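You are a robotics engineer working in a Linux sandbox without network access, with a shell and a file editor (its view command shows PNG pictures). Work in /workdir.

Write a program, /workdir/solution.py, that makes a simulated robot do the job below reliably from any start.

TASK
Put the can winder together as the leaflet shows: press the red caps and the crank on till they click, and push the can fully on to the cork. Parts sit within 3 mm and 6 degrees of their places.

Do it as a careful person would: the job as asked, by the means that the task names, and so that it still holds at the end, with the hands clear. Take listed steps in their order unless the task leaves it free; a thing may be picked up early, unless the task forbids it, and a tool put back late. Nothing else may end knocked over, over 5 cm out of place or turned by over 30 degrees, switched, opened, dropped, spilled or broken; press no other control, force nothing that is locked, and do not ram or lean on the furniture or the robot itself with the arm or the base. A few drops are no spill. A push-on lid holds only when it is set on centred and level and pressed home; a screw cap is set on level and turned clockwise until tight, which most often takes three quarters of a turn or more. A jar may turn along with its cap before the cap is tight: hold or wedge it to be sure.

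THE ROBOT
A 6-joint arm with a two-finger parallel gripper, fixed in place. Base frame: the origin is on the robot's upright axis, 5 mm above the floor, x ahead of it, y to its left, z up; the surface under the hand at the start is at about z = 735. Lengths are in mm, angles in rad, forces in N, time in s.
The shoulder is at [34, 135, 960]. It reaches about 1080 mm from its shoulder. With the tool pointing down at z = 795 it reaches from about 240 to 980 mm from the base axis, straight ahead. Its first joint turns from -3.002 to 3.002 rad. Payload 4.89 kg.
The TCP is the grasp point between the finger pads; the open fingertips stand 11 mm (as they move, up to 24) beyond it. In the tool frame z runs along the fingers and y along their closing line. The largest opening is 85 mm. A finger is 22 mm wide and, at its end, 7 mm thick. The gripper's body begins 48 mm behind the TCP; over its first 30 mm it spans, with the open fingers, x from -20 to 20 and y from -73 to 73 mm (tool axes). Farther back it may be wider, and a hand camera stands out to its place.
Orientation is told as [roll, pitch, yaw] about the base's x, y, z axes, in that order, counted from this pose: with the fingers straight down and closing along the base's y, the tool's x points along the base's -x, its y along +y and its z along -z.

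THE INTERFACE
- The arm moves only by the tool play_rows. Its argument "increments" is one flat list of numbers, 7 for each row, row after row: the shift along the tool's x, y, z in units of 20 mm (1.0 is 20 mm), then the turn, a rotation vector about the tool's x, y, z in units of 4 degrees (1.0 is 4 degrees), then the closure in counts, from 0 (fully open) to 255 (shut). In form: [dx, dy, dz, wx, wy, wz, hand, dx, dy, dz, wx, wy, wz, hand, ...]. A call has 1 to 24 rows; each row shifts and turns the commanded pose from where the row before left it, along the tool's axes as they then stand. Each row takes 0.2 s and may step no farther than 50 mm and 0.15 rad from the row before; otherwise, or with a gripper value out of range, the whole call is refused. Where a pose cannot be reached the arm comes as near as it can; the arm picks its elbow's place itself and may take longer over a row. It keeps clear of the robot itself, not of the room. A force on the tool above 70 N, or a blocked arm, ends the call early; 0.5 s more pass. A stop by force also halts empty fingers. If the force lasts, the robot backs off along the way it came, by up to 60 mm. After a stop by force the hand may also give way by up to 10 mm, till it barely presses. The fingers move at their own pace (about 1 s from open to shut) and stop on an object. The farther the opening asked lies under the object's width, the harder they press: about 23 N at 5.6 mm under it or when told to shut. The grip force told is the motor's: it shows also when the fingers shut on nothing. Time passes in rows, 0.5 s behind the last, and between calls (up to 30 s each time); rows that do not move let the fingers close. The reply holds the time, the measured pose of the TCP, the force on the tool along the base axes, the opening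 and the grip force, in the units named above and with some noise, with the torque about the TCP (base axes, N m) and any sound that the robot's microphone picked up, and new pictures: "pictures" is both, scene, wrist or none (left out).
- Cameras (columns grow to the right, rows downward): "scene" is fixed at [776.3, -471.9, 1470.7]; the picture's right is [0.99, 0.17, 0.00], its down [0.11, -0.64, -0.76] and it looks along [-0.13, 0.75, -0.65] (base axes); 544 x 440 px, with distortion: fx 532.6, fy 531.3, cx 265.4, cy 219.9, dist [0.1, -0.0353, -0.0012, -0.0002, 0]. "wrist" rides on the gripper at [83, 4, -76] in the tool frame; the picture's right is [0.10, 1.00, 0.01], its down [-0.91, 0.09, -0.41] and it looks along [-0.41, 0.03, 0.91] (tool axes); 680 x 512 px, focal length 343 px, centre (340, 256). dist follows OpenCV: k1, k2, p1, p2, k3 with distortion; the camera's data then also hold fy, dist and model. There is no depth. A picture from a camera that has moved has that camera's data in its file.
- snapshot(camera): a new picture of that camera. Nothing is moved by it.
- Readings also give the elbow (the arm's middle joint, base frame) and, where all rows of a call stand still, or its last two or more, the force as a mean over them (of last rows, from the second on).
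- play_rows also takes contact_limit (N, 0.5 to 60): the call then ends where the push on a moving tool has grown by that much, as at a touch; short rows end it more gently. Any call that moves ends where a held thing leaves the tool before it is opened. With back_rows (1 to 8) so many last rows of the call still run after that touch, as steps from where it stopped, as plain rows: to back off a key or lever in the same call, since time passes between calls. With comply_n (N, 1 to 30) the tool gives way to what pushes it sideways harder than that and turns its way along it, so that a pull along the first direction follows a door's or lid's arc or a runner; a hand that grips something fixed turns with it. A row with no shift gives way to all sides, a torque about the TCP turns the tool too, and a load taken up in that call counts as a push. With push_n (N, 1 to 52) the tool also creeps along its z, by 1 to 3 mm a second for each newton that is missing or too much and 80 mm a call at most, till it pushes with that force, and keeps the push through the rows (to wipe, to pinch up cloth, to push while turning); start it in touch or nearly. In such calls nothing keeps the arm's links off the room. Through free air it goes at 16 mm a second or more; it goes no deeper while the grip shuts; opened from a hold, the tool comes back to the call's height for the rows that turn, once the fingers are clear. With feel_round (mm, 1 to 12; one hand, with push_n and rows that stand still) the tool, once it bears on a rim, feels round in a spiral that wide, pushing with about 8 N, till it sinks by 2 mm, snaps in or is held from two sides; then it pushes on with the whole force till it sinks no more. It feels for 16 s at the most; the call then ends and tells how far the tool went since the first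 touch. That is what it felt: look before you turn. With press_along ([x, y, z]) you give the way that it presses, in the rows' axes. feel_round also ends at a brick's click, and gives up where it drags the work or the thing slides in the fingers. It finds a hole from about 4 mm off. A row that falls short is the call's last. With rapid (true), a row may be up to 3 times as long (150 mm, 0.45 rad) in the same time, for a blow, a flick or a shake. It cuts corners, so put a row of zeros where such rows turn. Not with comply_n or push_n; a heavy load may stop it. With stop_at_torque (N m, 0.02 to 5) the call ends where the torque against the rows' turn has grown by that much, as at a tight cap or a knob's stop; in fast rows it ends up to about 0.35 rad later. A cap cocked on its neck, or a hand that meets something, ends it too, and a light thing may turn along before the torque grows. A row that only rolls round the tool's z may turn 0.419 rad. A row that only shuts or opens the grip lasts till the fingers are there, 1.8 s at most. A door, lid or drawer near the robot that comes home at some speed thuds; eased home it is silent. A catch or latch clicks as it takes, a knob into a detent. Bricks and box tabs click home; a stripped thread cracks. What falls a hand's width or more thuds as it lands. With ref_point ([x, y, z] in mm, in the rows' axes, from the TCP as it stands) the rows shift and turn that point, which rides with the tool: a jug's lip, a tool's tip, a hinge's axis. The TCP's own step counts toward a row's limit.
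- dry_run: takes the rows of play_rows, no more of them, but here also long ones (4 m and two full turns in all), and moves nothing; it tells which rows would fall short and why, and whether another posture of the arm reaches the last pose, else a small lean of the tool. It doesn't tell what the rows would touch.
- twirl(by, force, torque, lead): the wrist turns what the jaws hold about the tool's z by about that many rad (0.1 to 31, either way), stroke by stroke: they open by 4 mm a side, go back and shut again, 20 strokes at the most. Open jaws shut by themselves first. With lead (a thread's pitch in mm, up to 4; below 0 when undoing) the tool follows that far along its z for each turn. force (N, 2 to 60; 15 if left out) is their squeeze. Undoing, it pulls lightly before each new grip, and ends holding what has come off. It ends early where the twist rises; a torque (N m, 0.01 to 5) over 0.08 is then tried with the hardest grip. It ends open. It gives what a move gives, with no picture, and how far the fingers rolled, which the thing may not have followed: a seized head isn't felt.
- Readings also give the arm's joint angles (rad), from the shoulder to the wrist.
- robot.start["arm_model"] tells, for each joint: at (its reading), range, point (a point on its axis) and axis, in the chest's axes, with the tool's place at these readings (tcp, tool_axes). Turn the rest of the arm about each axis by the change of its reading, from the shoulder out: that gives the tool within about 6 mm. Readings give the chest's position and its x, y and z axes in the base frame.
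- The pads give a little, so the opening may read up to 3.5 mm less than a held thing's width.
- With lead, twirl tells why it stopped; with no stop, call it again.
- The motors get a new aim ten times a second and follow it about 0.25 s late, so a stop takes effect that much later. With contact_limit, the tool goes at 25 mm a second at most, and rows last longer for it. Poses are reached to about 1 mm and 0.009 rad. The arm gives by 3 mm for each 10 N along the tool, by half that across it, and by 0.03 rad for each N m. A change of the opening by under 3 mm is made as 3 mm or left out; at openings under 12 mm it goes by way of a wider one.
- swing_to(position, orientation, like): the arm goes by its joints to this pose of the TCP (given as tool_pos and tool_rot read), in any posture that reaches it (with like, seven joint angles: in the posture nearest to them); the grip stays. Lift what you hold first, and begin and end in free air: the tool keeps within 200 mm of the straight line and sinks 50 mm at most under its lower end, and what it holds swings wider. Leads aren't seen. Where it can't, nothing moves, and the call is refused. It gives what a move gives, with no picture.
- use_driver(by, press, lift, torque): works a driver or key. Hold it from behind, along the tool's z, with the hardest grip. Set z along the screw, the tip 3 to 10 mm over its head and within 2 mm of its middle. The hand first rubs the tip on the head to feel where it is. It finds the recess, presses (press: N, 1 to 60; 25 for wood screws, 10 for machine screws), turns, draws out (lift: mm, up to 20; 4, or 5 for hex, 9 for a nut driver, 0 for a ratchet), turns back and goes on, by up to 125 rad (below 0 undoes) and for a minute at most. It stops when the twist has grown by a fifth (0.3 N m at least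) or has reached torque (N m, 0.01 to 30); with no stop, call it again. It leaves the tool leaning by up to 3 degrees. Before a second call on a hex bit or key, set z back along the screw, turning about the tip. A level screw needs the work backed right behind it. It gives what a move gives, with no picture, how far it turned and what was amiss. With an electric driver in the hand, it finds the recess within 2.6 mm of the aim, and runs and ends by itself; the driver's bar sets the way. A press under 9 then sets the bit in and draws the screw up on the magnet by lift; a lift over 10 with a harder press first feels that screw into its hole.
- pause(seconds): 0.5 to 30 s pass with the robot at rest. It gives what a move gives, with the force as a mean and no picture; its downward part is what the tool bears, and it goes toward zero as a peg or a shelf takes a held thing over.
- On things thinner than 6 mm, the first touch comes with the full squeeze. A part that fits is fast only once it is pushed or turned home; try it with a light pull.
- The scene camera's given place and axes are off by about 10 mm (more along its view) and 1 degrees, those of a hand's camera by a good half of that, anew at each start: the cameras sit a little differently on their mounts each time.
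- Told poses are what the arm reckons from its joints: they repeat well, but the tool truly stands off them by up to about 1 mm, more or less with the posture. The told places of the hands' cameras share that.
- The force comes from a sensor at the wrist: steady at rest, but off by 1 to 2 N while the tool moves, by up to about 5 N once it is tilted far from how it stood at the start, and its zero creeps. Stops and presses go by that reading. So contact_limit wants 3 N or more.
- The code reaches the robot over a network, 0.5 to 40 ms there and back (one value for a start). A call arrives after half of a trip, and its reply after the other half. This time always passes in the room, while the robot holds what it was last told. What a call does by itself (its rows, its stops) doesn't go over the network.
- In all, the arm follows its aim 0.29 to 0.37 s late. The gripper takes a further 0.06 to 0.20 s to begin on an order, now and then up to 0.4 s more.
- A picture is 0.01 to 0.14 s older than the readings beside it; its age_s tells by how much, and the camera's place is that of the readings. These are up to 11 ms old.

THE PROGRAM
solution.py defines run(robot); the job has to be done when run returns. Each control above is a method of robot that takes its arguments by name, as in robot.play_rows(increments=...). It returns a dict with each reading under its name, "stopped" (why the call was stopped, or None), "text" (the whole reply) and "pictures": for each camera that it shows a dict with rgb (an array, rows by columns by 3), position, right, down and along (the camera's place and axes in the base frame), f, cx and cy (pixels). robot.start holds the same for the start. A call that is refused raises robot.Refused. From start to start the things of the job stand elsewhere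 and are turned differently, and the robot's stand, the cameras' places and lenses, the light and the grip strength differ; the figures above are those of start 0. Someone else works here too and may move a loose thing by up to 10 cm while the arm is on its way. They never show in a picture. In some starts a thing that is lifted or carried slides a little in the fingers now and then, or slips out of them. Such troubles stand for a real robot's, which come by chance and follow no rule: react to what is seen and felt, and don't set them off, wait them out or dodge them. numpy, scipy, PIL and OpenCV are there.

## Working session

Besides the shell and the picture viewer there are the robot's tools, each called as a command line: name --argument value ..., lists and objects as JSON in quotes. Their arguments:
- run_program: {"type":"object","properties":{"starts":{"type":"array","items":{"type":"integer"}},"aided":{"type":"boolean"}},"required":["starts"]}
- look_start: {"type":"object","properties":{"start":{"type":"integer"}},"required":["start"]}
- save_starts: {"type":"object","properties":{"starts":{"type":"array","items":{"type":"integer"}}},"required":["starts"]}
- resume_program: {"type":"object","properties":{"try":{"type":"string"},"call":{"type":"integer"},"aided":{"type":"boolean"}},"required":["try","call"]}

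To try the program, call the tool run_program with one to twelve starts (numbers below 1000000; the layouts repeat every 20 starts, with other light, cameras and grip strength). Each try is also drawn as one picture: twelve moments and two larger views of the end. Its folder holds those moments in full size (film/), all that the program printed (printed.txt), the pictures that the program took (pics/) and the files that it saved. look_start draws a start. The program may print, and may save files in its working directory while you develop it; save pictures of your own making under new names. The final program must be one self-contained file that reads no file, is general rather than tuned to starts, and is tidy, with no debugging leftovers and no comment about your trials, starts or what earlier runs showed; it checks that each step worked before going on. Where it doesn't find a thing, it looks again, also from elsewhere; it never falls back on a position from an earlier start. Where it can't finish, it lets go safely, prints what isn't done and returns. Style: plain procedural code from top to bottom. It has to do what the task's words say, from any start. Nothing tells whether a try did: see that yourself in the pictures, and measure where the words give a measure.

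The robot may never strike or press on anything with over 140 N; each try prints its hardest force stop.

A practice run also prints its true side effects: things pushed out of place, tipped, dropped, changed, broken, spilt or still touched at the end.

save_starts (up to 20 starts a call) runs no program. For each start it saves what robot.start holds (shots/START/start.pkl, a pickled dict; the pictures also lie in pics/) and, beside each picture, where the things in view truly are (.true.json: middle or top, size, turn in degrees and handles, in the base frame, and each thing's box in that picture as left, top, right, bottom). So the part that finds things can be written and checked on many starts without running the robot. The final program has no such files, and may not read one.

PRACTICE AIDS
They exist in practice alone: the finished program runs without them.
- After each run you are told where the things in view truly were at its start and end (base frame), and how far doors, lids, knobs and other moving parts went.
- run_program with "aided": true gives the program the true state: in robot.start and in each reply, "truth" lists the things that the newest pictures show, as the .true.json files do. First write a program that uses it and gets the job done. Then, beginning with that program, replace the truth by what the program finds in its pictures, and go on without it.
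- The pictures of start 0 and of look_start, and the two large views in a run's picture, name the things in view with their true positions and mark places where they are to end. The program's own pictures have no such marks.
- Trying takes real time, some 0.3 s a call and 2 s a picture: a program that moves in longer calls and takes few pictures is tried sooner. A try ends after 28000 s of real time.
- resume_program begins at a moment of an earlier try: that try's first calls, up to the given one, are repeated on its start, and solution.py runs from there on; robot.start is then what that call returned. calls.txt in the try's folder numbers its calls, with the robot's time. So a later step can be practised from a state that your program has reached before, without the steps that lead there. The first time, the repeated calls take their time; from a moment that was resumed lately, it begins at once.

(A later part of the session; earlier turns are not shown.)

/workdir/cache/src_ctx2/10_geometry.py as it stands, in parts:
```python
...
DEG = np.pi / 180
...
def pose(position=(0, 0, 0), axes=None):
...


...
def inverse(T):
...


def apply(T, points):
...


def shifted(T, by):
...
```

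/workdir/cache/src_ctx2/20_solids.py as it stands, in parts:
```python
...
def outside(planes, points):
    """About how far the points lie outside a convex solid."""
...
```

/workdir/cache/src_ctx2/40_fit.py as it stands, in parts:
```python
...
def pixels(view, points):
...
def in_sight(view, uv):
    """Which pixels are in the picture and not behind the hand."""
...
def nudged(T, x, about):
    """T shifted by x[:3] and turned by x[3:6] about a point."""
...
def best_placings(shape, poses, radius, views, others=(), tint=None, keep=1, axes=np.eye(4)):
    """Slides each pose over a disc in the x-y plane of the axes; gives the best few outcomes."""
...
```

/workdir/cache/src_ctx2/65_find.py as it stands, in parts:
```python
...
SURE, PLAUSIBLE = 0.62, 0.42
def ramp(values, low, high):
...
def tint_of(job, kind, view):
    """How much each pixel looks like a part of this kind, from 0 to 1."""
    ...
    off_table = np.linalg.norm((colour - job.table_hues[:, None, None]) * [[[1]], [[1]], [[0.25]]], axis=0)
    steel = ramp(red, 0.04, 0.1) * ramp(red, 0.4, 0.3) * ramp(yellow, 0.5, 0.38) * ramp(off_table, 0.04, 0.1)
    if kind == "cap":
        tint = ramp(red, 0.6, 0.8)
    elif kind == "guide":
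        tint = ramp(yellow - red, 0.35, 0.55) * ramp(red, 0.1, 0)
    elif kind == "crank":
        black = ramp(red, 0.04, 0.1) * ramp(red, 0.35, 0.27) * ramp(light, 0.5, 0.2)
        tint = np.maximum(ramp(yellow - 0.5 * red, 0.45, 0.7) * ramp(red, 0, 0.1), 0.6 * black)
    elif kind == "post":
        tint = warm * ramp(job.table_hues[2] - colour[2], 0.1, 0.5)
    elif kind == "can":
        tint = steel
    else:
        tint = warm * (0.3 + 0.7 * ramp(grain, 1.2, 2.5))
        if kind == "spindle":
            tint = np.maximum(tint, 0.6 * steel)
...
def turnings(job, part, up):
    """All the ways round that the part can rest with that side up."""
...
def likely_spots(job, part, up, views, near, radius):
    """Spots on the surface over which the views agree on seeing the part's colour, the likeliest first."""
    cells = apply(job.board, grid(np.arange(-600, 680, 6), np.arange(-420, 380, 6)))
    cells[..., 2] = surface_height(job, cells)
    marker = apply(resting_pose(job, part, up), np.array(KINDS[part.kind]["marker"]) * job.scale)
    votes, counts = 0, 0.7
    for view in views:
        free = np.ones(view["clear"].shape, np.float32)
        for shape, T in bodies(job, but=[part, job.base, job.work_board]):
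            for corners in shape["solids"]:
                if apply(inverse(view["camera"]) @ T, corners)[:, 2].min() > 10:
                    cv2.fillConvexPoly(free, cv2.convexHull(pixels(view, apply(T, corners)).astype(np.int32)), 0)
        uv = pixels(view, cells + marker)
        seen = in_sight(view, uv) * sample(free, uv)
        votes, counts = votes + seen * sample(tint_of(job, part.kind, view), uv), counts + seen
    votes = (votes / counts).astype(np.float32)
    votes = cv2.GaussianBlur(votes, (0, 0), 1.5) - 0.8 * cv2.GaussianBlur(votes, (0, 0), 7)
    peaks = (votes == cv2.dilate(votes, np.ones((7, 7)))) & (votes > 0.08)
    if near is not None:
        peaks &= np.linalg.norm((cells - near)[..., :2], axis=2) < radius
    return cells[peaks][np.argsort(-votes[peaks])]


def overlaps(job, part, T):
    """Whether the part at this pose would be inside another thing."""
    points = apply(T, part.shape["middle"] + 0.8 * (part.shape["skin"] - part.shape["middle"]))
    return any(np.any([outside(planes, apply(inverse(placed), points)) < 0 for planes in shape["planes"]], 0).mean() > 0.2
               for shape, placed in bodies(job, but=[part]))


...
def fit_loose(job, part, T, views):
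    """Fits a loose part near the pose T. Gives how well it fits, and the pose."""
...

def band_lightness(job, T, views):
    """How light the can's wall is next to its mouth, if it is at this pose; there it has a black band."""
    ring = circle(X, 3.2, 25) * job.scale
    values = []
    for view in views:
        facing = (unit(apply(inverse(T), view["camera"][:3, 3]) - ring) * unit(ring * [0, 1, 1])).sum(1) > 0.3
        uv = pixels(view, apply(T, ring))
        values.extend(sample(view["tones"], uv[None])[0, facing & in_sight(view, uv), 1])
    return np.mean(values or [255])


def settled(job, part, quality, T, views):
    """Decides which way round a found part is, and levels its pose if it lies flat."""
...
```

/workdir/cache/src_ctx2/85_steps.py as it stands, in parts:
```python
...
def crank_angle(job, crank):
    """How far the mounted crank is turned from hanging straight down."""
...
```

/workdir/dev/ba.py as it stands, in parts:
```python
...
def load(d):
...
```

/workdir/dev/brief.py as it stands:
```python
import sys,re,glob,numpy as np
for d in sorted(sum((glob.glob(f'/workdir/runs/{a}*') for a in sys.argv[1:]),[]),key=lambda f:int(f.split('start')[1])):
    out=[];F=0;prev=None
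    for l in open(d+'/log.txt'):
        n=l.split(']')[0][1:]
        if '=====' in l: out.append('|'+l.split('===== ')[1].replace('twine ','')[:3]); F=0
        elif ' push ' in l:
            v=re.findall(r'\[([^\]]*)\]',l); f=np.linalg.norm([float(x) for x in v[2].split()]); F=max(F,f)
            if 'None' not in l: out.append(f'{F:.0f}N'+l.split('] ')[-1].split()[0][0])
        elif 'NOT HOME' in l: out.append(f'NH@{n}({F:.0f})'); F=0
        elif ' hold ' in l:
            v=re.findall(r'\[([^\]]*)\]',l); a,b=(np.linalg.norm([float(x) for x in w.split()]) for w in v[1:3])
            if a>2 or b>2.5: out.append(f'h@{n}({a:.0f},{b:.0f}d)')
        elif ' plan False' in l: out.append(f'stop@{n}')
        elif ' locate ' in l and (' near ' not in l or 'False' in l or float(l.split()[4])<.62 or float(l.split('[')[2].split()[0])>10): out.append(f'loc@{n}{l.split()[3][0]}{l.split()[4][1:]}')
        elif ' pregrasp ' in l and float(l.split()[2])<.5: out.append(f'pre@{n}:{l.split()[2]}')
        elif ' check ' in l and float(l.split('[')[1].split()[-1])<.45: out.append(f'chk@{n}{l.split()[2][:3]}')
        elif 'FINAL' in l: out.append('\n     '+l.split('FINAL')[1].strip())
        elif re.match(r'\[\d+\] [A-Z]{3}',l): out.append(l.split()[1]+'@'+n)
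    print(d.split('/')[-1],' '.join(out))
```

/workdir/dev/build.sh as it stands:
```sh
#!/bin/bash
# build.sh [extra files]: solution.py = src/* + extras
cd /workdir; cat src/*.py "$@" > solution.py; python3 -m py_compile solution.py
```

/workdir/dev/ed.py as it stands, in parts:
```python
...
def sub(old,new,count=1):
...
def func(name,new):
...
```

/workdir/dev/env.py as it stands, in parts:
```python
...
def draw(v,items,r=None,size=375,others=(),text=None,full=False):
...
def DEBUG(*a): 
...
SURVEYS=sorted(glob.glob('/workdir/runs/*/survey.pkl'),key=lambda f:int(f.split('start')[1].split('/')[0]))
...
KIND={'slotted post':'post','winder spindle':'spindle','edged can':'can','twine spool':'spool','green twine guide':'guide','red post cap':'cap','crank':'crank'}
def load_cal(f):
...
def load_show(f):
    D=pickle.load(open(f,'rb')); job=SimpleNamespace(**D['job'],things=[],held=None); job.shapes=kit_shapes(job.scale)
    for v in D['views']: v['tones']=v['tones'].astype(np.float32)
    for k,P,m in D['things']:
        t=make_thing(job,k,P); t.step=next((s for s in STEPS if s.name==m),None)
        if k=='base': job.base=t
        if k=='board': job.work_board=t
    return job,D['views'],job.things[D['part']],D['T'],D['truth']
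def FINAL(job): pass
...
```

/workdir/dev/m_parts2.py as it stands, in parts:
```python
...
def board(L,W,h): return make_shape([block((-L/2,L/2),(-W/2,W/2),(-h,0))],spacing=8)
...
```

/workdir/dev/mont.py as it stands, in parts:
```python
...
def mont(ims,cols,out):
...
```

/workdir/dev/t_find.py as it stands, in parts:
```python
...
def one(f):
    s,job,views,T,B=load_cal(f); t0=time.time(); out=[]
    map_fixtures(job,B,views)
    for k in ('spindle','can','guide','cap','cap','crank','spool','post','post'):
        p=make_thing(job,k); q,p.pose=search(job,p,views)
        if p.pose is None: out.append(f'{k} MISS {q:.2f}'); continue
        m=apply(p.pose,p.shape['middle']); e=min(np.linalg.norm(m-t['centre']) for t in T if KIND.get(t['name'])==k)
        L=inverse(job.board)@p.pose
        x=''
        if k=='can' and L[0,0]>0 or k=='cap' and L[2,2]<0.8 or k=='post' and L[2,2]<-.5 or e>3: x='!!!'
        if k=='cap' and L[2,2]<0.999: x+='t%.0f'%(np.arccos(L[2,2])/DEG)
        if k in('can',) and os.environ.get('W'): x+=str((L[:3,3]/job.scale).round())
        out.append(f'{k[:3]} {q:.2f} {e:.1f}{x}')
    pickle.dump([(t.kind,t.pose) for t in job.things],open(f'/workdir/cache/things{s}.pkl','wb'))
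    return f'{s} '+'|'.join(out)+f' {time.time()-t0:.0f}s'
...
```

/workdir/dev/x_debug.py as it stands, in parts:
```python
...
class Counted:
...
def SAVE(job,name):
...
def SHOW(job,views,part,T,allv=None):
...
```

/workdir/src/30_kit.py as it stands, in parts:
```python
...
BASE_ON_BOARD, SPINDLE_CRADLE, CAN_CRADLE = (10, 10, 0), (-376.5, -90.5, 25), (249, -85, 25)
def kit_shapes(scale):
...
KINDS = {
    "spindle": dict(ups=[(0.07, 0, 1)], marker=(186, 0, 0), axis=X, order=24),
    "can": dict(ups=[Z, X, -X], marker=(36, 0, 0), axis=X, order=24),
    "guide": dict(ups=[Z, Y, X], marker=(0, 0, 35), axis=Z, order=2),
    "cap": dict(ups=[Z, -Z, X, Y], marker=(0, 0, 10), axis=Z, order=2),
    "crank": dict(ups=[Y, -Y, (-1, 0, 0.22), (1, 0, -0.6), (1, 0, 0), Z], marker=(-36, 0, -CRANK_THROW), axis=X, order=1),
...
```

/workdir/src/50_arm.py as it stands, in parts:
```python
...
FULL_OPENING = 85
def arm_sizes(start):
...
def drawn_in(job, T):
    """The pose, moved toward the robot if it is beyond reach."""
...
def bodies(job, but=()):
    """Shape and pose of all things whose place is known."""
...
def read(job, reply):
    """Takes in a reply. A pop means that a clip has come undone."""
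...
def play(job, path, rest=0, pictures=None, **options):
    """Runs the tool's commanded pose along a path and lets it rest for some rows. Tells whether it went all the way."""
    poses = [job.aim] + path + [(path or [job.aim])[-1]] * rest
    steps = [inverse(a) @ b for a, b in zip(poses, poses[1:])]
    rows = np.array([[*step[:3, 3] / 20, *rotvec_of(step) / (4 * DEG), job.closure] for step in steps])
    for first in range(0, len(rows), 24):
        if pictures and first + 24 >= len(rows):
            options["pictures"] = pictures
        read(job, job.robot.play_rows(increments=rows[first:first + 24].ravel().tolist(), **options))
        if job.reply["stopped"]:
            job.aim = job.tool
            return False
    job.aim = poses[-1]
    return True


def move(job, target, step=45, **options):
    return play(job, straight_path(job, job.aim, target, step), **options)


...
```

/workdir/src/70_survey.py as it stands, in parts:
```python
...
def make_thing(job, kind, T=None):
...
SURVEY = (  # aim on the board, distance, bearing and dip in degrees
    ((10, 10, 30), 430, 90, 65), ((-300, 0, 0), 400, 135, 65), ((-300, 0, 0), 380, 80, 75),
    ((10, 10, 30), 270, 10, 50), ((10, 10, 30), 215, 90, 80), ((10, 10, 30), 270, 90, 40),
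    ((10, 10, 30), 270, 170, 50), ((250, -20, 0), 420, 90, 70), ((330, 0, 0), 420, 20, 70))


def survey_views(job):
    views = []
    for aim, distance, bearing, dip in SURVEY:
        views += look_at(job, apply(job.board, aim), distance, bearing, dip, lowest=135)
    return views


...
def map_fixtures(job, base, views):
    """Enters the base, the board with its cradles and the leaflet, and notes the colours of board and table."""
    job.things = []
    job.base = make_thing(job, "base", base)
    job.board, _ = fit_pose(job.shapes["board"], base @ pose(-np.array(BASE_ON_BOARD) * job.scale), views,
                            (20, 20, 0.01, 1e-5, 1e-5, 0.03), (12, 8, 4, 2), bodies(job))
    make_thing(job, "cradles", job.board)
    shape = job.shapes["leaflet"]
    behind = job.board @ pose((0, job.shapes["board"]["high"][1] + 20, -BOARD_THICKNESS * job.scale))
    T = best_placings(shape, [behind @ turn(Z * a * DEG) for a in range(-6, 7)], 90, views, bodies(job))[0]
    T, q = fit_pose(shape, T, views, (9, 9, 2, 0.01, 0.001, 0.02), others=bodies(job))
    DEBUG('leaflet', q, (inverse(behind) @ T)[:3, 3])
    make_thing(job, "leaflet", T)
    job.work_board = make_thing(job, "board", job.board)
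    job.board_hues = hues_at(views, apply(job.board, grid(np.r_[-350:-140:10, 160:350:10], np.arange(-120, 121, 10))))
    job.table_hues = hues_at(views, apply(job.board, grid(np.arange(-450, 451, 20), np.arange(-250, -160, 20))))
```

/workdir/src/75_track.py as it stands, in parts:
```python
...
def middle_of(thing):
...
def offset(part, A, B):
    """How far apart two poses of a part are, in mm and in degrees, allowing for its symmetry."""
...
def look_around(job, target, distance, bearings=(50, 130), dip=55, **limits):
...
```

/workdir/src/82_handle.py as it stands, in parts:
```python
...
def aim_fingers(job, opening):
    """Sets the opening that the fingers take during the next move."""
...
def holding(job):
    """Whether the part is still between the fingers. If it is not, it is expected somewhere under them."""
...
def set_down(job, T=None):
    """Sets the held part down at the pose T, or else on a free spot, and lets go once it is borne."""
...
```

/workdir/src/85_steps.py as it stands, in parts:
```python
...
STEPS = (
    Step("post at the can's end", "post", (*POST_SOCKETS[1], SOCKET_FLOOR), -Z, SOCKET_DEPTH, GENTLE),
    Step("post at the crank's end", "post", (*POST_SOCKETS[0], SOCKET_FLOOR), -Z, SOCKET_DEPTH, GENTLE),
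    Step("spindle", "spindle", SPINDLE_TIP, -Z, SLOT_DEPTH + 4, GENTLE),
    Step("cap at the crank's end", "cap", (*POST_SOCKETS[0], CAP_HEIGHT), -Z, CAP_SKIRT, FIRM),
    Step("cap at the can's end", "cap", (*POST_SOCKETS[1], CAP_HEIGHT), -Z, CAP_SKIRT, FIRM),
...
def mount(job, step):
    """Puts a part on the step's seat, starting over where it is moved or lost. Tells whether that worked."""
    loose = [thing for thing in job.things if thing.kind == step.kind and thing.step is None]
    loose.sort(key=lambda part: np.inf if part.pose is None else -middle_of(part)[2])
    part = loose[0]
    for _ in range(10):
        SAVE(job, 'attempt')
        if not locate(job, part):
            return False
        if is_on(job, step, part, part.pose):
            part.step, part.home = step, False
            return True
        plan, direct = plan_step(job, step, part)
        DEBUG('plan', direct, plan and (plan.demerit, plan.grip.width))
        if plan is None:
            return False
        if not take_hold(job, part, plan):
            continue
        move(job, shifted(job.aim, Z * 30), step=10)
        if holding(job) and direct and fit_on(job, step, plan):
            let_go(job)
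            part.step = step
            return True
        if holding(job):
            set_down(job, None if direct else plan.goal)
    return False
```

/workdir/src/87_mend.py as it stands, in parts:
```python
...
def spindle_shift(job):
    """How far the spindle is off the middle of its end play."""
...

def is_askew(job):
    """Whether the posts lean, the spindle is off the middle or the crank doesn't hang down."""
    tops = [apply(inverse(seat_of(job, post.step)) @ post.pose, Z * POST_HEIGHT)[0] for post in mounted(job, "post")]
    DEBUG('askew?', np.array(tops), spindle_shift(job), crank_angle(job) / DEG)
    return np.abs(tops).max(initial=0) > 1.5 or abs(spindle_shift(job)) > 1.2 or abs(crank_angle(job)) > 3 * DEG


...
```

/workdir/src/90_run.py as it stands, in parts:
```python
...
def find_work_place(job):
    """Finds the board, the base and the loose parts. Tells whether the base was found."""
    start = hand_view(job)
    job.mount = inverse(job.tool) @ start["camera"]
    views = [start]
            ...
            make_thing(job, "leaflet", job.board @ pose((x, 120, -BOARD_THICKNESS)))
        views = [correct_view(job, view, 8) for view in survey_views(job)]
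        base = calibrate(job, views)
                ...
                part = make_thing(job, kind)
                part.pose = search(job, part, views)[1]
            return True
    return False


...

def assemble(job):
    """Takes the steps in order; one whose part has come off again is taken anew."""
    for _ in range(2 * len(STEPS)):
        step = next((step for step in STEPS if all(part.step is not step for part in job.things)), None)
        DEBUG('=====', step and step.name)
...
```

View /workdir/view/a.png

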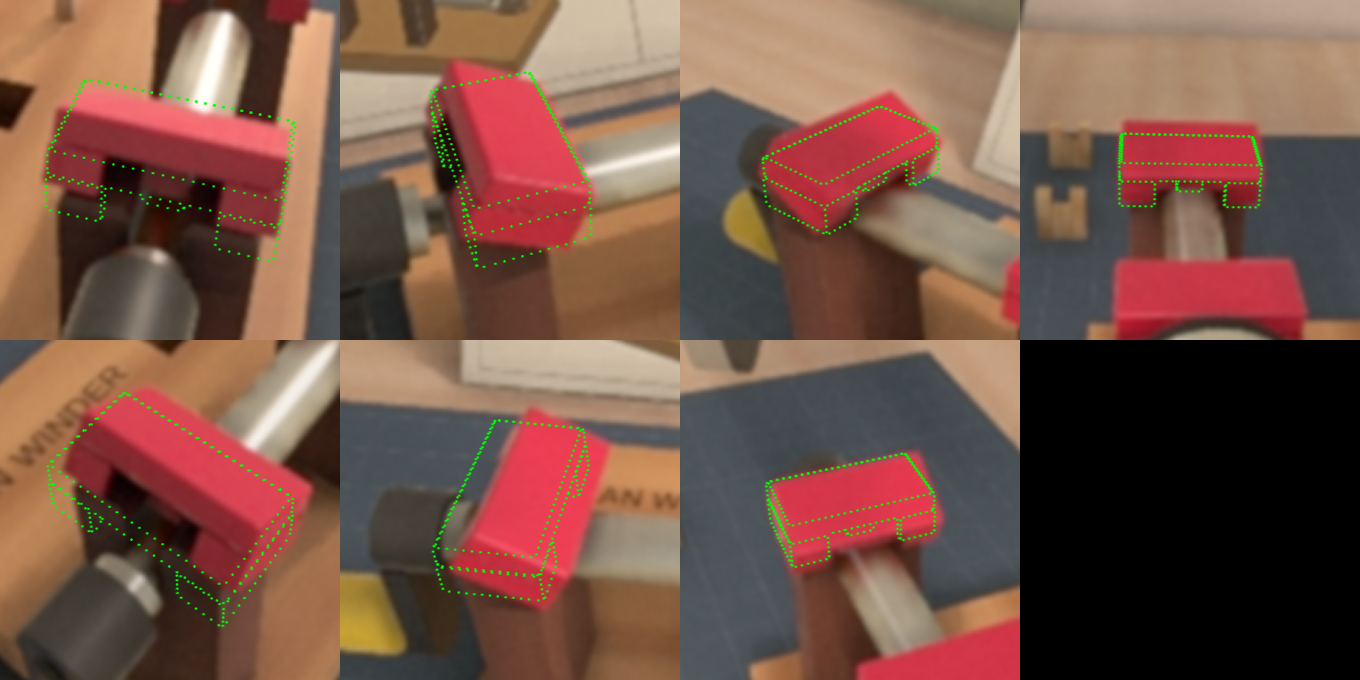

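```bash
cd /workdir/dev && time python3 t_find.py 2>&1 | cut -c1-200
```

```text
0 spi 0.79 0.9|can 0.80 1.2|gui 0.76 0.8|cap 0.72 0.1|cap 0.54 4.9!!!t9|cra 0.70 1.2|spo 0.89 0.8|pos 0.91 0.6|pos 0.78 0.3 11s
1 spi 0.82 1.2|can 0.69 1.4|gui 0.70 0.3|cap 0.72 1.1|cap 0.71 0.5|cra 0.67 1.2|spo 0.88 0.5|pos 0.78 0.8|pos 0.74 1.3 10s
2 spi 0.75 1.5|can 0.72 0.8|gui 0.79 1.3|cap 0.81 1.0|cap 0.82 0.5t11|cra 0.75 1.0|spo 0.86 1.2|pos 0.86 0.9|pos 0.77 0.8 8s
3 spi 0.80 1.0|can 0.65 1.3|gui 0.79 2.0|cap 0.69 1.1|cap 0.69 1.4|cra 0.70 0.8|spo 0.86 2.3|pos 0.70 2.0|pos 0.86 2.0 10s
4 spi 0.73 1.4|can 0.75 0.5|gui 0.63 1.4|cap 0.77 0.9|cap 0.79 1.7t10|cra 0.76 0.7|spo 0.87 1.4|pos 0.79 1.0|pos 0.79 0.8 8s
5 spi 0.83 0.6|can 0.74 1.5|gui 0.76 0.7|cap 0.67 0.4|cap 0.74 0.6|cra 0.70 1.0|spo 0.84 0.6|pos 0.77 1.1|pos 0.84 1.2 10s
6 spi 0.74 1.1|can 0.71 1.6|gui 0.76 0.9|cap 0.71 0.9|cap 0.74 0.5t6|cra 0.70 1.1|spo 0.89 1.0|pos 0.78 0.9|pos 0.83 0.5 8s
7 spi 0.67 0.7|can 0.75 1.1|gui 0.74 0.4|cap 0.67 0.6|cap 0.66 3.8!!!t6|cra 0.67 0.8|spo 0.89 0.6|pos 0.83 1.9|pos 0.78 0.4 8s
8 spi 0.80 0.6|can 0.74 0.3|gui 0.74 1.5|cap 0.72 1.0|cap 0.49 4.2!!!t9|cra 0.70 1.0|spo 0.83 1.2|pos 0.77 1.5|pos 0.80 432.5!!! 17s
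9 spi 0.79 0.9|can 0.74 0.5|gui 0.76 0.8|cap 0.75 0.8|cap 0.79 1.3t7|cra 0.70 0.6|spo 0.88 1.4|pos 0.77 0.6|pos 0.82 0.7 8s
10 spi 0.80 1.4|can 0.69 1.5|gui 0.84 1.2|cap 0.68 1.3|cap 0.54 2.1t9|cra 0.68 1.8|spo 0.86 1.1|pos 0.77 0.7|pos 0.88 1.3 11s
11 spi 0.78 0.5|can 0.77 0.9|gui 0.77 1.0|cap 0.74 0.2|cap 0.73 0.3|cra 0.73 0.7|spo 0.86 0.6|pos 0.88 0.6|pos 0.82 0.8 9s
12 spi 0.78 0.6|can 0.74 0.7|gui 0.83 1.1|cap 0.71 0.3|cap 0.51 2.5|cra 0.71 0.8|spo 0.91 0.6|pos 0.82 0.9|pos 0.85 1.1 9s
13 spi 0.80 1.0|can 0.75 1.3|gui 0.77 1.2|cap 0.75 0.3|cap 0.74 0.4|cra 0.76 1.2|spo 0.87 0.9|pos 0.82 0.7|pos 0.79 0.6 11s
14 spi 0.81 0.3|can 0.69 0.5|gui 0.79 0.6|cap 0.69 1.4|cap 0.76 0.7|cra 0.65 0.6|spo 0.85 0.6|pos 0.89 0.6|pos 0.83 0.6 8s
15 spi 0.76 0.4|can 0.77 0.4|gui 0.65 1.4|cap 0.71 0.8|cap 0.76 0.1t10|cra 0.72 0.9|spo 0.88 1.3|pos 0.78 0.6|pos 0.83 1.0 7s
16 spi 0.80 0.6|can 0.72 0.9|gui 0.78 1.5|cap 0.71 1.1|cap 0.56 4.3!!!t7|cra 0.47 261.3!!!|spo 0.88 1.2|pos 0.80 2.2|pos 0.79 1.4 18s
17 spi 0.81 0.3|can 0.69 0.8|gui 0.73 0.4|cap 0.70 0.2|cap 0.74 1.0|cra 0.76 0.7|spo 0.86 0.5|pos 0.84 0.3|pos 0.75 0.3 8s
18 spi 0.80 2.0|can 0.80 2.0|gui 0.78 0.5|cap 0.74 1.5|cap 0.73 1.4|cra 0.69 1.7|spo 0.88 1.2|pos 0.82 0.9|pos 0.79 1.6 10s
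19 spi 0.78 0.5|can 0.72 0.6|gui 0.71 1.5|cap 0.72 1.0|cap 0.66 1.2|cra 0.71 0.3|spo 0.82 0.6|pos 0.76 0.8|pos 0.77 0.8 8s
23 spi 0.75 1.1|can 0.69 1.4|gui 0.78 0.5|cap 0.63 0.9|cap 0.67 0.5|cra 0.66 0.5|spo 0.88 0.7|pos 0.69 0.7|pos 0.82 0.3 10s
27 spi 0.82 1.1|can 0.79 0.6|gui 0.70 0.9|cap 0.70 0.8|cap 0.78 1.2t13|cra 0.67 1.1|spo 0.85 1.0|pos 0.80 0.9|pos 0.77 2.7 8s
32 spi 0.83 0.3|can 0.74 0.6|gui 0.83 1.1|cap 0.76 0.6|cap 0.57 2.2|cra 0.71 0.3|spo 0.89 0.7|pos 0.84 1.0|pos 0.89 0.8 12s
38 spi 0.80 0.7|can 0.73 1.1|gui 0.79 0.3|cap 0.74 0.5|cap 0.70 1.5|cra 0.74 1.1|spo 0.83 0.5|pos 0.62 12.7!!!|pos 0.50 359.0!!! 20s
real	2m23.134s
user	4m24.223s
sys	0m6.424s
```

```bash
cd /workdir/dev && cat > t.py <<'E'
from env import *
ims=[]
for s,kind in ((16,'crank'),(38,'post'),(8,'post')):
    f=[f for f in SURVEYS if f.split('start')[1].split('/')[0]==str(s)][0]
    s,job,views,T,B=load_cal(f); map_fixtures(job,B,views)
    for t in T:
        if KIND.get(t['name'])!=kind: continue
        c=np.array(t['centre']); print(s,kind,apply(inverse(job.board),c),t['tilt'],job.board_hues,job.table_hues)
        if s==8: continue
        V=sorted([v for v in views if in_sight(v,pixels(v,c))],key=lambda v:np.linalg.norm(v['camera'][:3,3]-c)); print(len(V))
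        for v in V[:3]:
            u=pixels(v,c); A=np.array([[-1.5,0,110+1.5*u[0]],[0,-1.5,110+1.5*u[1]]])
            ims.append(cv2.warpAffine(v['tones'][...,::-1].astype(np.uint8),A,(220,220)))
            ims.append(cv2.warpAffine(np.dstack([tint_of(job,kind,v)*255]*3).astype(np.uint8),A,(220,220)))
mont(ims,6,'/workdir/view/a.png')
E
python3 t.py
```

```text
16 crank [-214.06   37.3    11.57] 90 [-0.03 -0.09  4.21] [0.29 0.1  5.06]
7
38 post [ 137.79 -234.41    1.48] 90 [-0.06 -0.09  4.3 ] [0.16 0.23 5.33]
3
38 post [261.7  238.92   1.48] 90 [-0.06 -0.09  4.3 ] [0.16 0.23 5.33]
4
8 post [259.03 -22.25  51.07] 0 [-0.11 -0.08  4.28] [0.1  0.17 5.24]
8 post [ 190.12 -195.31    1.07] 90 [-0.11 -0.08  4.28] [0.1  0.17 5.24]
```

View /workdir/view/a.png

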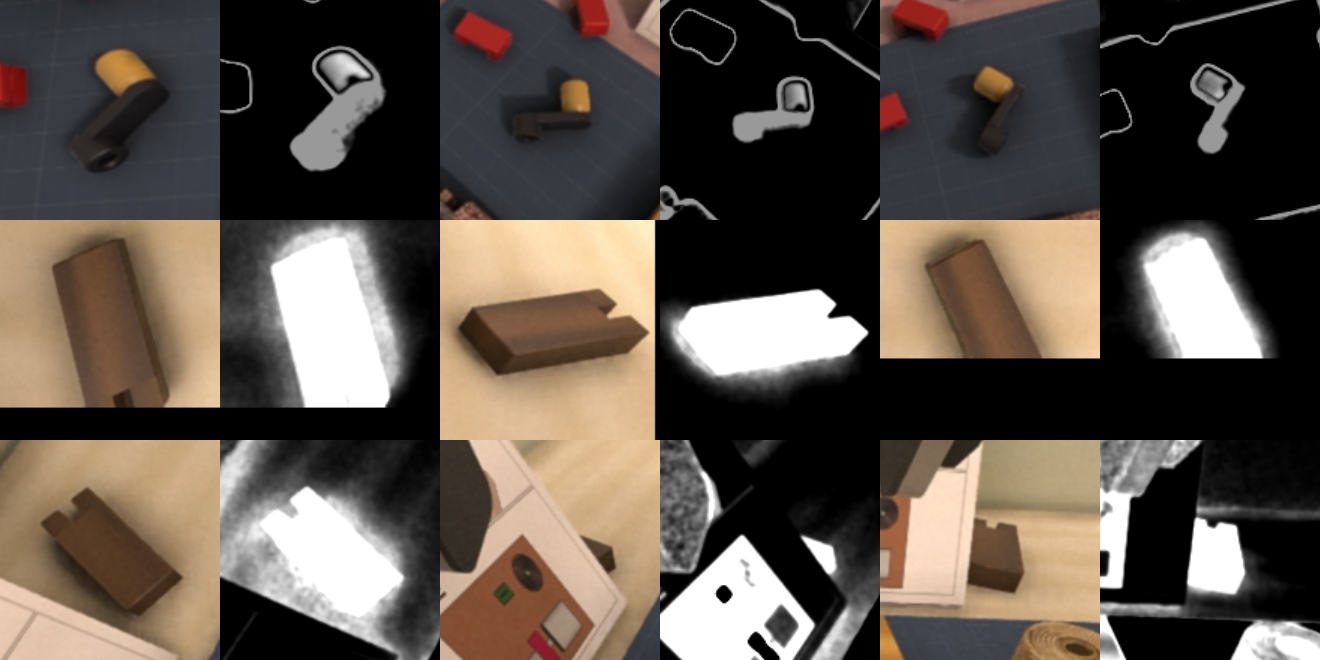

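```bash
cd /workdir/dev && cat > t.py <<'E'
from env import *
ims=[]
for s,kind in ((8,'post'),(38,'post')):
    f=[f for f in SURVEYS if f.split('start')[1].split('/')[0]==str(s)][0]
    s,job,views,T,B=load_cal(f); map_fixtures(job,B,views)
    for k,P in pickle.load(open(f'/workdir/cache/things{s}.pkl','rb'))[-1 if s==8 else -2:]:
        c=apply(P,job.shapes[k]['middle']); print(s,apply(inverse(job.board),c),P[2,:3])
        V=sorted([v for v in views if in_sight(v,pixels(v,c))],key=lambda v:np.linalg.norm(v['camera'][:3,3]-c)); print(len(V))
        for v in (V*3)[:2]: ims.append(draw(v,[(job.shapes[k],P)],r=100,size=300))
    p=make_thing(job,'post')
    for up in KINDS['post']['ups']: print(apply(inverse(job.board),likely_spots(job,p,up,views,None,0)[:8]).round()[:,:2].tolist())
mont(ims,4,'/workdir/view/a.png')
E
python3 t.py
```

```text
8 [-106.14  206.7    14.73] [ 0.  1. -0.]
7
[[258.0, -24.0], [186.0, 90.0], [180.0, -168.0], [-186.0, -90.0], [84.0, 192.0], [-54.0, 174.0], [54.0, 36.0], [-18.0, 30.0]]
[[264.0, -18.0], [174.0, -156.0], [-216.0, 24.0], [192.0, -228.0], [-168.0, -84.0], [-198.0, -84.0], [-78.0, -48.0], [-102.0, 222.0]]
[[258.0, -24.0], [192.0, -222.0], [180.0, -156.0], [-210.0, 24.0], [-162.0, -84.0], [174.0, 66.0], [-90.0, 204.0], [108.0, 216.0]]
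[[258.0, -24.0], [186.0, 84.0], [180.0, -168.0], [78.0, 186.0], [-180.0, -90.0], [-6.0, 30.0], [66.0, 30.0], [18.0, 30.0]]
38 [ 132.64 -222.75    1.49] [ 1. -0.  0.]
3
38 [-93.8  191.64  18.02] [0.02 0.99 0.11]
5
[[204.0, 18.0], [-186.0, -84.0], [114.0, -210.0], [108.0, 306.0], [-78.0, 162.0], [228.0, 168.0], [54.0, 36.0], [90.0, 18.0]]
[[-168.0, -78.0], [192.0, 18.0], [126.0, -198.0], [258.0, 192.0], [-78.0, -42.0], [84.0, 60.0], [6.0, -48.0], [-72.0, 192.0]]
[[-162.0, -78.0], [192.0, 24.0], [120.0, -198.0], [246.0, 186.0], [84.0, 54.0], [-72.0, 186.0], [138.0, 348.0], [24.0, 42.0]]
[[198.0, 18.0], [-180.0, -84.0], [96.0, 300.0], [-84.0, 150.0], [108.0, -210.0], [228.0, 168.0], [90.0, 18.0], [84.0, 186.0]]
```

View /workdir/view/a.png

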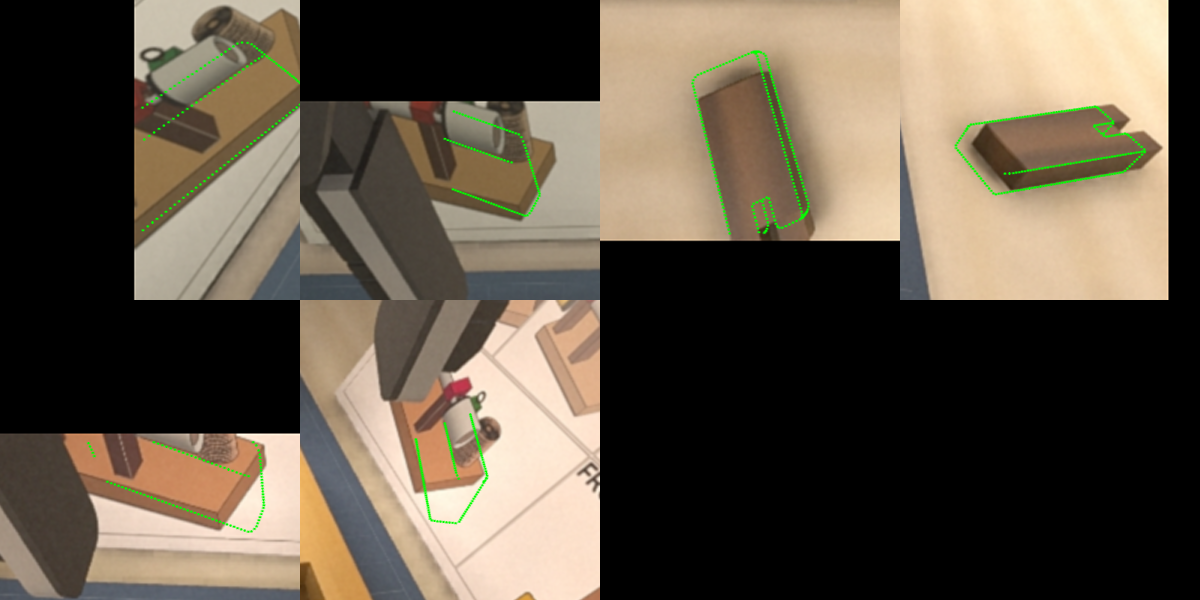

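```bash
cd /workdir/dev && python3 - <<'E'
from ed import *
func('overlaps','''
def under_leaflet(job, points):
    local, shape = apply(inverse(job.leaflet.pose), points)[..., :2], job.leaflet.shape
    return ((local > shape["low"][:2] + 10) & (local < shape["high"][:2] - 10)).all(-1)


def overlaps(job, part, T):
    """Whether the part at this pose would be inside another thing, or behind the leaflet."""
    points = apply(T, part.shape["middle"] + 0.8 * (part.shape["skin"][::3] - part.shape["middle"]))
    if under_leaflet(job, points.mean(0)):
        return True
    for shape, placed in bodies(job, but=[part]):
        local = apply(inverse(placed), points)
        if np.linalg.norm(local - shape["middle"], axis=1).min() < shape["radius"]:
            if np.any([outside(planes, local) < 0 for planes in shape["planes"]], axis=0).mean() > 0.2:
                return True
    return False
''')
sub('''    make_thing(job, "leaflet", T)
''','''    job.leaflet = make_thing(job, "leaflet", T)
''')
sub("& (votes > 0.08)","& (votes > 0.08) & ~under_leaflet(job, cells)")
sub('''def band_lightness(''','''def improved(job, part, quality, T, views):
    """Tilts and shifts a fitted part about, for as long as that leads to a better fit."""
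    steps = np.diag([8, 8, 8, *[min(0.3, 10 / part.shape["radius"])] * 3])
    for _ in range(5):
        sizes = (1, -1) if quality > SURE else (1, -1, 2, -2)
        fits = [fit_loose(job, part, T @ nudged(np.eye(4), size * step, part.shape["middle"]), views)
                for size in sizes for step in steps]
        best = max(fits, key=lambda fit: fit[0])
        if best[0] < quality + 0.02:
            break
        quality, T = best
    return quality, T


def band_lightness(''')
func('search','''
def showing(views, point):
    """The views that have the point in sight, the nearest first."""
    return sorted((view for view in views if in_sight(view, pixels(view, point))),
                  key=lambda view: np.linalg.norm(view["camera"][:3, 3] - point))


def trial_poses(job, part, views, near, radius, depth):
    """Sets of poses at which the part may be, the likeliest set first, each with how far off it may be."""
    cradle = {"spindle": SPINDLE_CRADLE, "can": np.subtract(CAN_CRADLE, KINDS["can"]["marker"])}.get(part.kind)
    if cradle is not None:
        yield [job.board @ pose(np.array(cradle) * job.scale)], 20
    spots = [(rank + order, spot, up) for order, up in enumerate(KINDS[part.kind]["ups"])
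             for rank, spot in enumerate(likely_spots(job, part, up, views, near, radius)[:depth])]
    for _, spot, up in sorted(spots, key=lambda entry: entry[0]):
        lengthwise = part.kind in ("post", "guide") and up[2] == 0
        yield [shifted(T, spot) for T in turnings(job, part, up)], 0.75 * part.shape["radius"] if lengthwise else 20


def search(job, part, views, near=None, radius=0, depth=5):
    """Seeks a loose part in the views, anywhere or about a place.

    Gives the finds, the best first: how sure each is, and its pose."""
    shape, others = part.shape, bodies(job, but=[part, job.work_board])
    found = [] if part.pose is None else [fit_loose(job, part, part.pose, views)]
    for poses, slack in trial_poses(job, part, views, near, radius, depth):
        if any(quality >= SURE for quality, _ in found):
            break
        nearest = showing(views, apply(poses[0], shape["middle"]))
        placings = best_placings(shape, poses, slack, nearest[:4], others, lambda view: tint_of(job, part.kind, view), 3)
        found += [fit_loose(job, part, T, nearest[:6]) for T in placings]
    finds = []
    for quality, T in sorted(found, key=lambda fit: -fit[0])[:5]:
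        if quality > 0.2 and all(quality < SURE for quality, _ in finds):
            nearest = showing(views, apply(T, shape["middle"]))[:5]
            finds.append(settled(job, part, *improved(job, part, quality, T, nearest), nearest))
    DEBUG('search', part.kind, len(found), np.round(sorted(f[0] for f in found)[::-1][:5], 2), np.round([f[0] for f in finds], 2))
    return sorted(finds, key=lambda fit: -fit[0]) or [(0.0, None)]
''')
sub("ramp(yellow - 0.5 * red, 0.45, 0.7)","ramp(yellow - 0.4 * red, 0.42, 0.65)")
sub('''    votes = (votes / counts).astype(np.float32)
''','''    on_base = cells[..., 2] > job.board[2, 3] + 1
    votes = (votes / counts * np.where(on_base, 0.7, 1)).astype(np.float32)
''')
s=open('t_find.py').read().replace("q,p.pose=search(job,p,views)","q,p.pose=search(job,p,views)[0]"); open('t_find.py','w').write(s)
s=open('env.py').read().replace("        if k=='base': job.base=t\n","        if k=='base': job.base=t\n        if k=='leaflet': job.leaflet=t\n"); open('env.py','w').write(s)
E
time python3 t_find.py 2>&1 | cut -c1-200
```

```text
0 spi 0.79 0.8|can 0.80 1.4|gui 0.76 0.8|cap 0.72 0.0|cap 0.73 1.5t12|cra 0.70 1.2|spo 0.89 0.8|pos 0.78 0.3|pos 0.91 0.6 15s
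1 spi 0.82 1.3|can 0.69 1.5|gui 0.70 0.3|cap 0.72 1.1|cap 0.73 0.5|cra 0.67 1.2|spo 0.88 0.5|pos 0.78 0.8|pos 0.75 1.4 15s
2 spi 0.75 1.5|can 0.73 0.6|gui 0.79 1.3|cap 0.81 1.0|cap 0.82 0.5t11|cra 0.75 1.0|spo 0.85 1.2|pos 0.86 0.9|pos 0.77 0.8 13s
3 spi 0.80 1.0|can 0.76 1.3|gui 0.79 2.0|cap 0.69 1.0|cap 0.69 1.4|cra 0.70 0.9|spo 0.86 2.3|pos 0.70 2.0|pos 0.86 2.0 14s
4 spi 0.73 1.4|can 0.75 0.5|gui 0.63 1.4|cap 0.77 0.9|cap 0.79 1.7t10|cra 0.76 0.6|spo 0.87 1.4|pos 0.79 1.1|pos 0.79 0.8 13s
5 spi 0.83 0.6|can 0.73 1.5|gui 0.76 0.7|cap 0.67 0.4|cap 0.74 0.6|cra 0.70 1.1|spo 0.84 0.6|pos 0.77 1.1|pos 0.84 1.1 16s
6 spi 0.74 1.1|can 0.79 0.9|gui 0.76 0.9|cap 0.73 0.9|cap 0.74 0.5t6|cra 0.70 1.1|spo 0.89 1.0|pos 0.78 0.9|pos 0.83 0.5 14s
7 spi 0.67 0.8|can 0.76 1.1|gui 0.74 0.4|cap 0.67 0.6|cap 0.78 0.8t14|cra 0.67 0.9|spo 0.89 0.6|pos 0.83 1.9|pos 0.78 0.4 14s
8 spi 0.80 0.7|can 0.74 0.3|gui 0.74 1.5|cap 0.72 1.1|cap 0.72 0.8t17|cra 0.70 1.0|spo 0.82 1.3|pos 0.77 1.4|pos 0.84 0.9 18s
9 spi 0.79 1.0|can 0.74 0.5|gui 0.76 0.8|cap 0.75 0.9|cap 0.79 1.3t7|cra 0.70 0.6|spo 0.87 1.4|pos 0.77 0.7|pos 0.82 0.5 13s
10 spi 0.80 1.5|can 0.70 1.2|gui 0.84 1.2|cap 0.68 1.2|cap 0.73 1.1t28|cra 0.68 1.8|spo 0.86 1.1|pos 0.77 0.6|pos 0.88 1.3 16s
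11 spi 0.78 0.6|can 0.78 0.9|gui 0.77 1.0|cap 0.74 0.2|cap 0.73 0.3|cra 0.73 0.7|spo 0.86 0.5|pos 0.88 0.6|pos 0.81 0.7 14s
12 spi 0.78 0.7|can 0.78 0.7|gui 0.83 1.0|cap 0.71 0.3|cap 0.77 0.5t24|cra 0.71 0.8|spo 0.91 0.6|pos 0.82 0.9|pos 0.85 1.1 14s
13 spi 0.80 1.0|can 0.74 1.4|gui 0.77 1.3|cap 0.75 0.3|cap 0.74 0.5|cra 0.76 1.2|spo 0.87 0.9|pos 0.82 0.7|pos 0.79 0.7 14s
14 spi 0.81 0.3|can 0.69 0.5|gui 0.79 0.5|cap 0.69 1.4|cap 0.76 0.7|cra 0.65 0.6|spo 0.85 0.7|pos 0.89 0.6|pos 0.83 0.6 13s
15 spi 0.76 0.4|can 0.77 0.4|gui 0.65 1.4|cap 0.71 0.8|cap 0.76 0.1t10|cra 0.72 0.9|spo 0.87 1.2|pos 0.80 0.6|pos 0.83 0.9 13s
16 spi 0.80 0.6|can 0.77 1.0|gui 0.78 1.5|cap 0.71 1.1|cap 0.71 1.7t11|cra 0.73 0.8|spo 0.88 1.2|pos 0.80 2.1|pos 0.79 1.4 16s
17 spi 0.81 0.4|can 0.75 1.0|gui 0.73 0.4|cap 0.70 0.3|cap 0.74 1.0|cra 0.76 0.7|spo 0.86 0.5|pos 0.84 0.3|pos 0.75 0.3 13s
18 spi 0.80 2.1|can 0.80 2.1|gui 0.78 0.5|cap 0.74 1.5|cap 0.73 1.3|cra 0.69 1.7|spo 0.87 0.9|pos 0.82 0.9|pos 0.79 1.2 15s
19 spi 0.78 0.5|can 0.72 0.6|gui 0.71 1.5|cap 0.72 1.0|cap 0.66 1.3|cra 0.71 0.3|spo 0.82 0.6|pos 0.76 0.8|pos 0.77 0.8 13s
23 spi 0.75 1.2|can 0.69 1.1|gui 0.78 0.5|cap 0.63 0.9|cap 0.67 0.5|cra 0.66 0.5|spo 0.88 0.8|pos 0.69 0.7|pos 0.82 0.3 15s
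27 spi 0.82 1.1|can 0.82 0.6|gui 0.70 0.9|cap 0.70 0.8|cap 0.78 1.2t13|cra 0.67 1.2|spo 0.85 1.0|pos 0.80 0.8|pos 0.77 3.1!!! 14s
32 spi 0.83 0.3|can 0.74 0.5|gui 0.83 1.1|cap 0.76 0.6|cap 0.78 0.4t23|cra 0.71 0.3|spo 0.88 0.7|pos 0.84 0.9|pos 0.89 0.8 16s
38 spi 0.80 0.7|can 0.78 1.1|gui 0.79 0.3|cap 0.74 0.5|cap 0.70 1.5|cra 0.74 1.1|spo 0.83 0.5|pos 0.89 0.3|pos 0.86 2.2 14s
real	3m7.538s
user	6m3.295s
sys	0m6.678s
```

```bash
cd /workdir/dev && python3 - <<'E'
from ed import *
func('locate','''
def follow_loose(job, views, but):
    """Notes the new place of any other loose part that has been moved."""
    for part in job.things:
        if part.kind in KINDS and part is not but and part.step is None and part.pose is not None:
            if len(showing(views, middle_of(part))) > 1 and fit_loose(job, part, part.pose, views)[0] < PLAUSIBLE:
                quality, T = search(job, part, views, middle_of(part), 150, depth=2)[0]
                DEBUG('follow', part.kind, quality, T is not None and np.round(offset(part, T, part.pose), 1))
                part.pose = T if quality > SURE else part.pose


def close_look(job, part, T):
    """Looks from close up for a part that is thought to be at the pose T. Tells whether it was found."""
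    last = part.pose
    for bearings in ((50, 130), (20, 90, 160), (0, 70, 110, 180)):
        part.pose = T
        views = look_around(job, middle_of(part), 200, bearings, subject=part, lowest=60)
        quality, T = search(job, part, views, middle_of(part), 150)[0]
        DEBUG('locate', part.kind, len(views), quality, T is not None and np.round(offset(part, T, part.pose), 1))
        SHOW(job, views, part, T)
        if quality < PLAUSIBLE:
            break
        moved, turned = offset(part, T, part.pose)
        confirmed = len(bearings) > 3 and quality > 0.52 and moved < 2 and turned < 4
        if confirmed or (quality > SURE and moved < 30):
            part.pose = T
            follow_loose(job, views, but=part)
            return True
    part.pose = last
    return False


def locate(job, part, astray):
    """Finds a loose part from close up; where it isn't, or has gone astray, looks farther and farther afield."""
    aim_fingers(job, FULL_OPENING)
    if part.pose is not None and not astray and close_look(job, part, part.pose):
        return True
    for stations in (None, SURVEY, OUTSKIRTS + SURVEY):
        if stations:
            DEBUG('WIDE')
            finds = search(job, part, survey_views(job, stations), depth=8)
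        elif part.pose is not None:
            views = look_around(job, middle_of(part), 340, (20, 90, 160), 65, lowest=135)
            finds = search(job, part, views, middle_of(part), 300)
            SHOW(job, views, part, finds[0][1])
        else:
            continue
        visited = []
        for quality, T in finds:
            if quality > (0.3 if stations else PLAUSIBLE) and all(offset(part, T, other)[0] > 50 for other in visited):
                visited.append(T)
                if close_look(job, part, T):
                    return True
    return False
''')
sub('''((330, 0, 0), 420, 20, 70))
''','''((330, 0, 0), 420, 20, 70))
OUTSKIRTS = (
    ((400, 250, 0), 420, 70, 55), ((520, 50, 0), 450, 20, 50), ((480, -200, 0), 450, 0, 60), ((200, -280, 0), 420, 0, 80),
    ((-100, -280, 0), 420, 0, 80), ((-400, -220, 0), 420, 150, 75), ((-400, 220, 0), 420, 110, 60))
''')
sub('''def survey_views(job):
    views = []
    for aim, distance, bearing, dip in SURVEY:''','''def survey_views(job, stations):
    views = []
    for aim, distance, bearing, dip in stations:''')
sub("in survey_views(job)]","in survey_views(job, SURVEY)]")
sub('''                part.pose = search(job, part, views)[1]
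''','''                quality, T = search(job, part, views)[0]
                part.pose = T if quality > PLAUSIBLE else None
''')
sub('''    for _ in range(10):
        SAVE(job, 'attempt')
        if not locate(job, part):''','''    for attempt in range(10):
        SAVE(job, 'attempt')
        if not locate(job, part, astray=attempt > 0):''')
func('run','''
def withdraw(job):
    """Leaves the hand empty, open and well above the work."""
    if holding(job):
        set_down(job)
    aim_fingers(job, FULL_OPENING)
    move(job, drawn_in(job, shifted(job.aim, Z * max(0, job.board[2, 3] + 280 - job.aim[2, 3]))), rest=3)


def report(job):
    undone = [step.name for step in STEPS if not any(part.step is step and part.home for part in job.things)]
    if undone:
        print("Not done:", "; ".join(undone))
    elif is_askew(job, leeway=2):
        print("All parts are on, but the spindle and its posts could not be set straight.")
    else:
        print("The can winder is assembled.")


def run(robot):
    robot = Counted(robot)  # DEBUG
    job = SimpleNamespace(robot=robot, arm=arm_sizes(robot.start), scale=0.965, shapes=kit_shapes(0.965),
                          camera_error=np.eye(4), closure=0, things=[], held=None, clicked=False)
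    read(job, robot.start)
    job.aim = job.tool
    if find_work_place(job):
        assemble(job)
    else:
        print("The winder's base was not found.")
    withdraw(job)
    report(job)
''')
s=open('/workdir/src/90_run.py').read()
a=s.index('\n\n\ndef assemble'); blk=s[a:].rstrip('\n'); s=s[:a]+'\n'; s=s.replace('\n\n\ndef withdraw',blk+'\n\n\ndef withdraw'); open('/workdir/src/90_run.py','w').write(s)
sub("def is_askew(job):","def is_askew(job, leeway=1):")
sub("    return np.abs(tops).max(initial=0) > 1.5 or abs(spindle_shift(job)) > 1.2 or abs(crank_angle(job)) > 3 * DEG",
    "    return max(np.abs(tops).max(initial=0) / 1.5, abs(spindle_shift(job)) / 1.2, abs(crank_angle(job)) / (3 * DEG)) > leeway")
sub('''        read(job, job.robot.play_rows(increments=rows[first:first + 24].ravel().tolist(), **options))
        if job.reply["stopped"]:
            job.aim = job.tool
            return False
''','''        try:
            read(job, job.robot.play_rows(increments=rows[first:first + 24].ravel().tolist(), **options))
        except job.robot.Refused:
            DEBUG('REFUSED')
            job.aim = poses[first]
            return False
        if job.reply["stopped"]:
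            DEBUG('stopped', job.reply['stopped'][:60])
            job.aim = job.tool
            return False
''')
open('brief.py','w').write(r'''
import sys,re,glob,numpy as np
for d in sorted(sum((glob.glob(f'/workdir/runs/{a}*') for a in sys.argv[1:]),[]),key=lambda f:int(f.split('start')[1])):
    out=[];F=0;fin='';last=None
    for l in open(d+'/log.txt'):
        n=l.split(']')[0][1:]
        if last and ' push ' not in l and 'POP' not in l:
            out.append(last); last=None; F=0
        if '=====' in l: out.append('|'+l.split('===== ')[1].replace('twine ','')[:3]); F=0; kind=out[-1]
        elif ' push ' in l:
            v=re.findall(r'\[([^\]]*)\]',l); f=np.linalg.norm([float(x) for x in v[2].split()]); F=max(F,f)
            if kind[1]=='c' or F>14: last=f'{F:.0f}N'+('' if 'None' in l else l.split('] ')[-1].split()[0][0])
        elif 'NOT HOME' in l: out.append(f'NH@{n}')
        elif ' hold ' in l:
            v=re.findall(r'\[([^\]]*)\]',l); a,b=(np.linalg.norm([float(x) for x in w.split()]) for w in v[1:3]); q=float(l.split()[3])
            if a>2 or b>2.5 or q<.6: out.append(f'h@{n}({a:.0f},{b:.0f}d'+(f',q{q}' if q<.6 else '')+')')
        elif ' plan False' in l: out.append(f'stop@{n}'+('NONE' if 'None' in l else ''))
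        elif ' locate ' in l and ('False' in l or float(l.split()[4])<.62 or float(l.split('[')[2].split()[0])>10): out.append(f'loc@{n}:{l.split()[4][1:]}')
        elif ' follow ' in l and float(l.split()[3])>.62 and float(l.split('[')[2].split()[0])>5: out.append(f'fol@{n}{l.split()[2]}')
        elif ' pregrasp ' in l and float(l.split()[2])<.5: out.append(f'pre@{n}:{l.split()[2]}')
        elif ' check ' in l and float(l.split('[')[1].split()[-2])<.5: out.append(f'chk@{n}{l.split()[2][:3]}')
        elif ' stopped ' in l and 'changed' not in l and 'left the' not in l: out.append(f'STOP@{n}')
        elif 'FINAL' in l: fin=l.split('FINAL')[1].strip()
        elif re.match(r'\[\d+\] [A-Z]{3}',l): out.append(l.split()[1].replace('TRUE_UP','TU')+(l.split()[2][:3] if len(l.split())>2 and l.split()[2]!='True' else '')+'@'+n)
    print(d.split('/')[-1],' '.join(out),'\n    ',fin,'>>',open(d+'/printed.txt').read().strip()[-200:].replace('The can winder is assembled.','OK'))
''')
E
cd ..; cat src/90_run.py | sed -n 25,45p; dev/build.sh dev/x_debug.py
```

```text
            return True
    return False


def assemble(job):
    """Takes the steps in order; one whose part has come off again is taken anew."""
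    for _ in range(2 * len(STEPS)):
        step = next((step for step in STEPS if all(part.step is not step for part in job.things)), None)
        DEBUG('=====', step and step.name)
        if step is None or not mount(job, step):
            return
        mend(job)


def withdraw(job):
    """Leaves the hand empty, open and well above the work."""
    if holding(job):
        set_down(job)
    aim_fingers(job, FULL_OPENING)
    move(job, drawn_in(job, shifted(job.aim, Z * max(0, job.board[2, 3] + 280 - job.aim[2, 3]))), rest=3)
```

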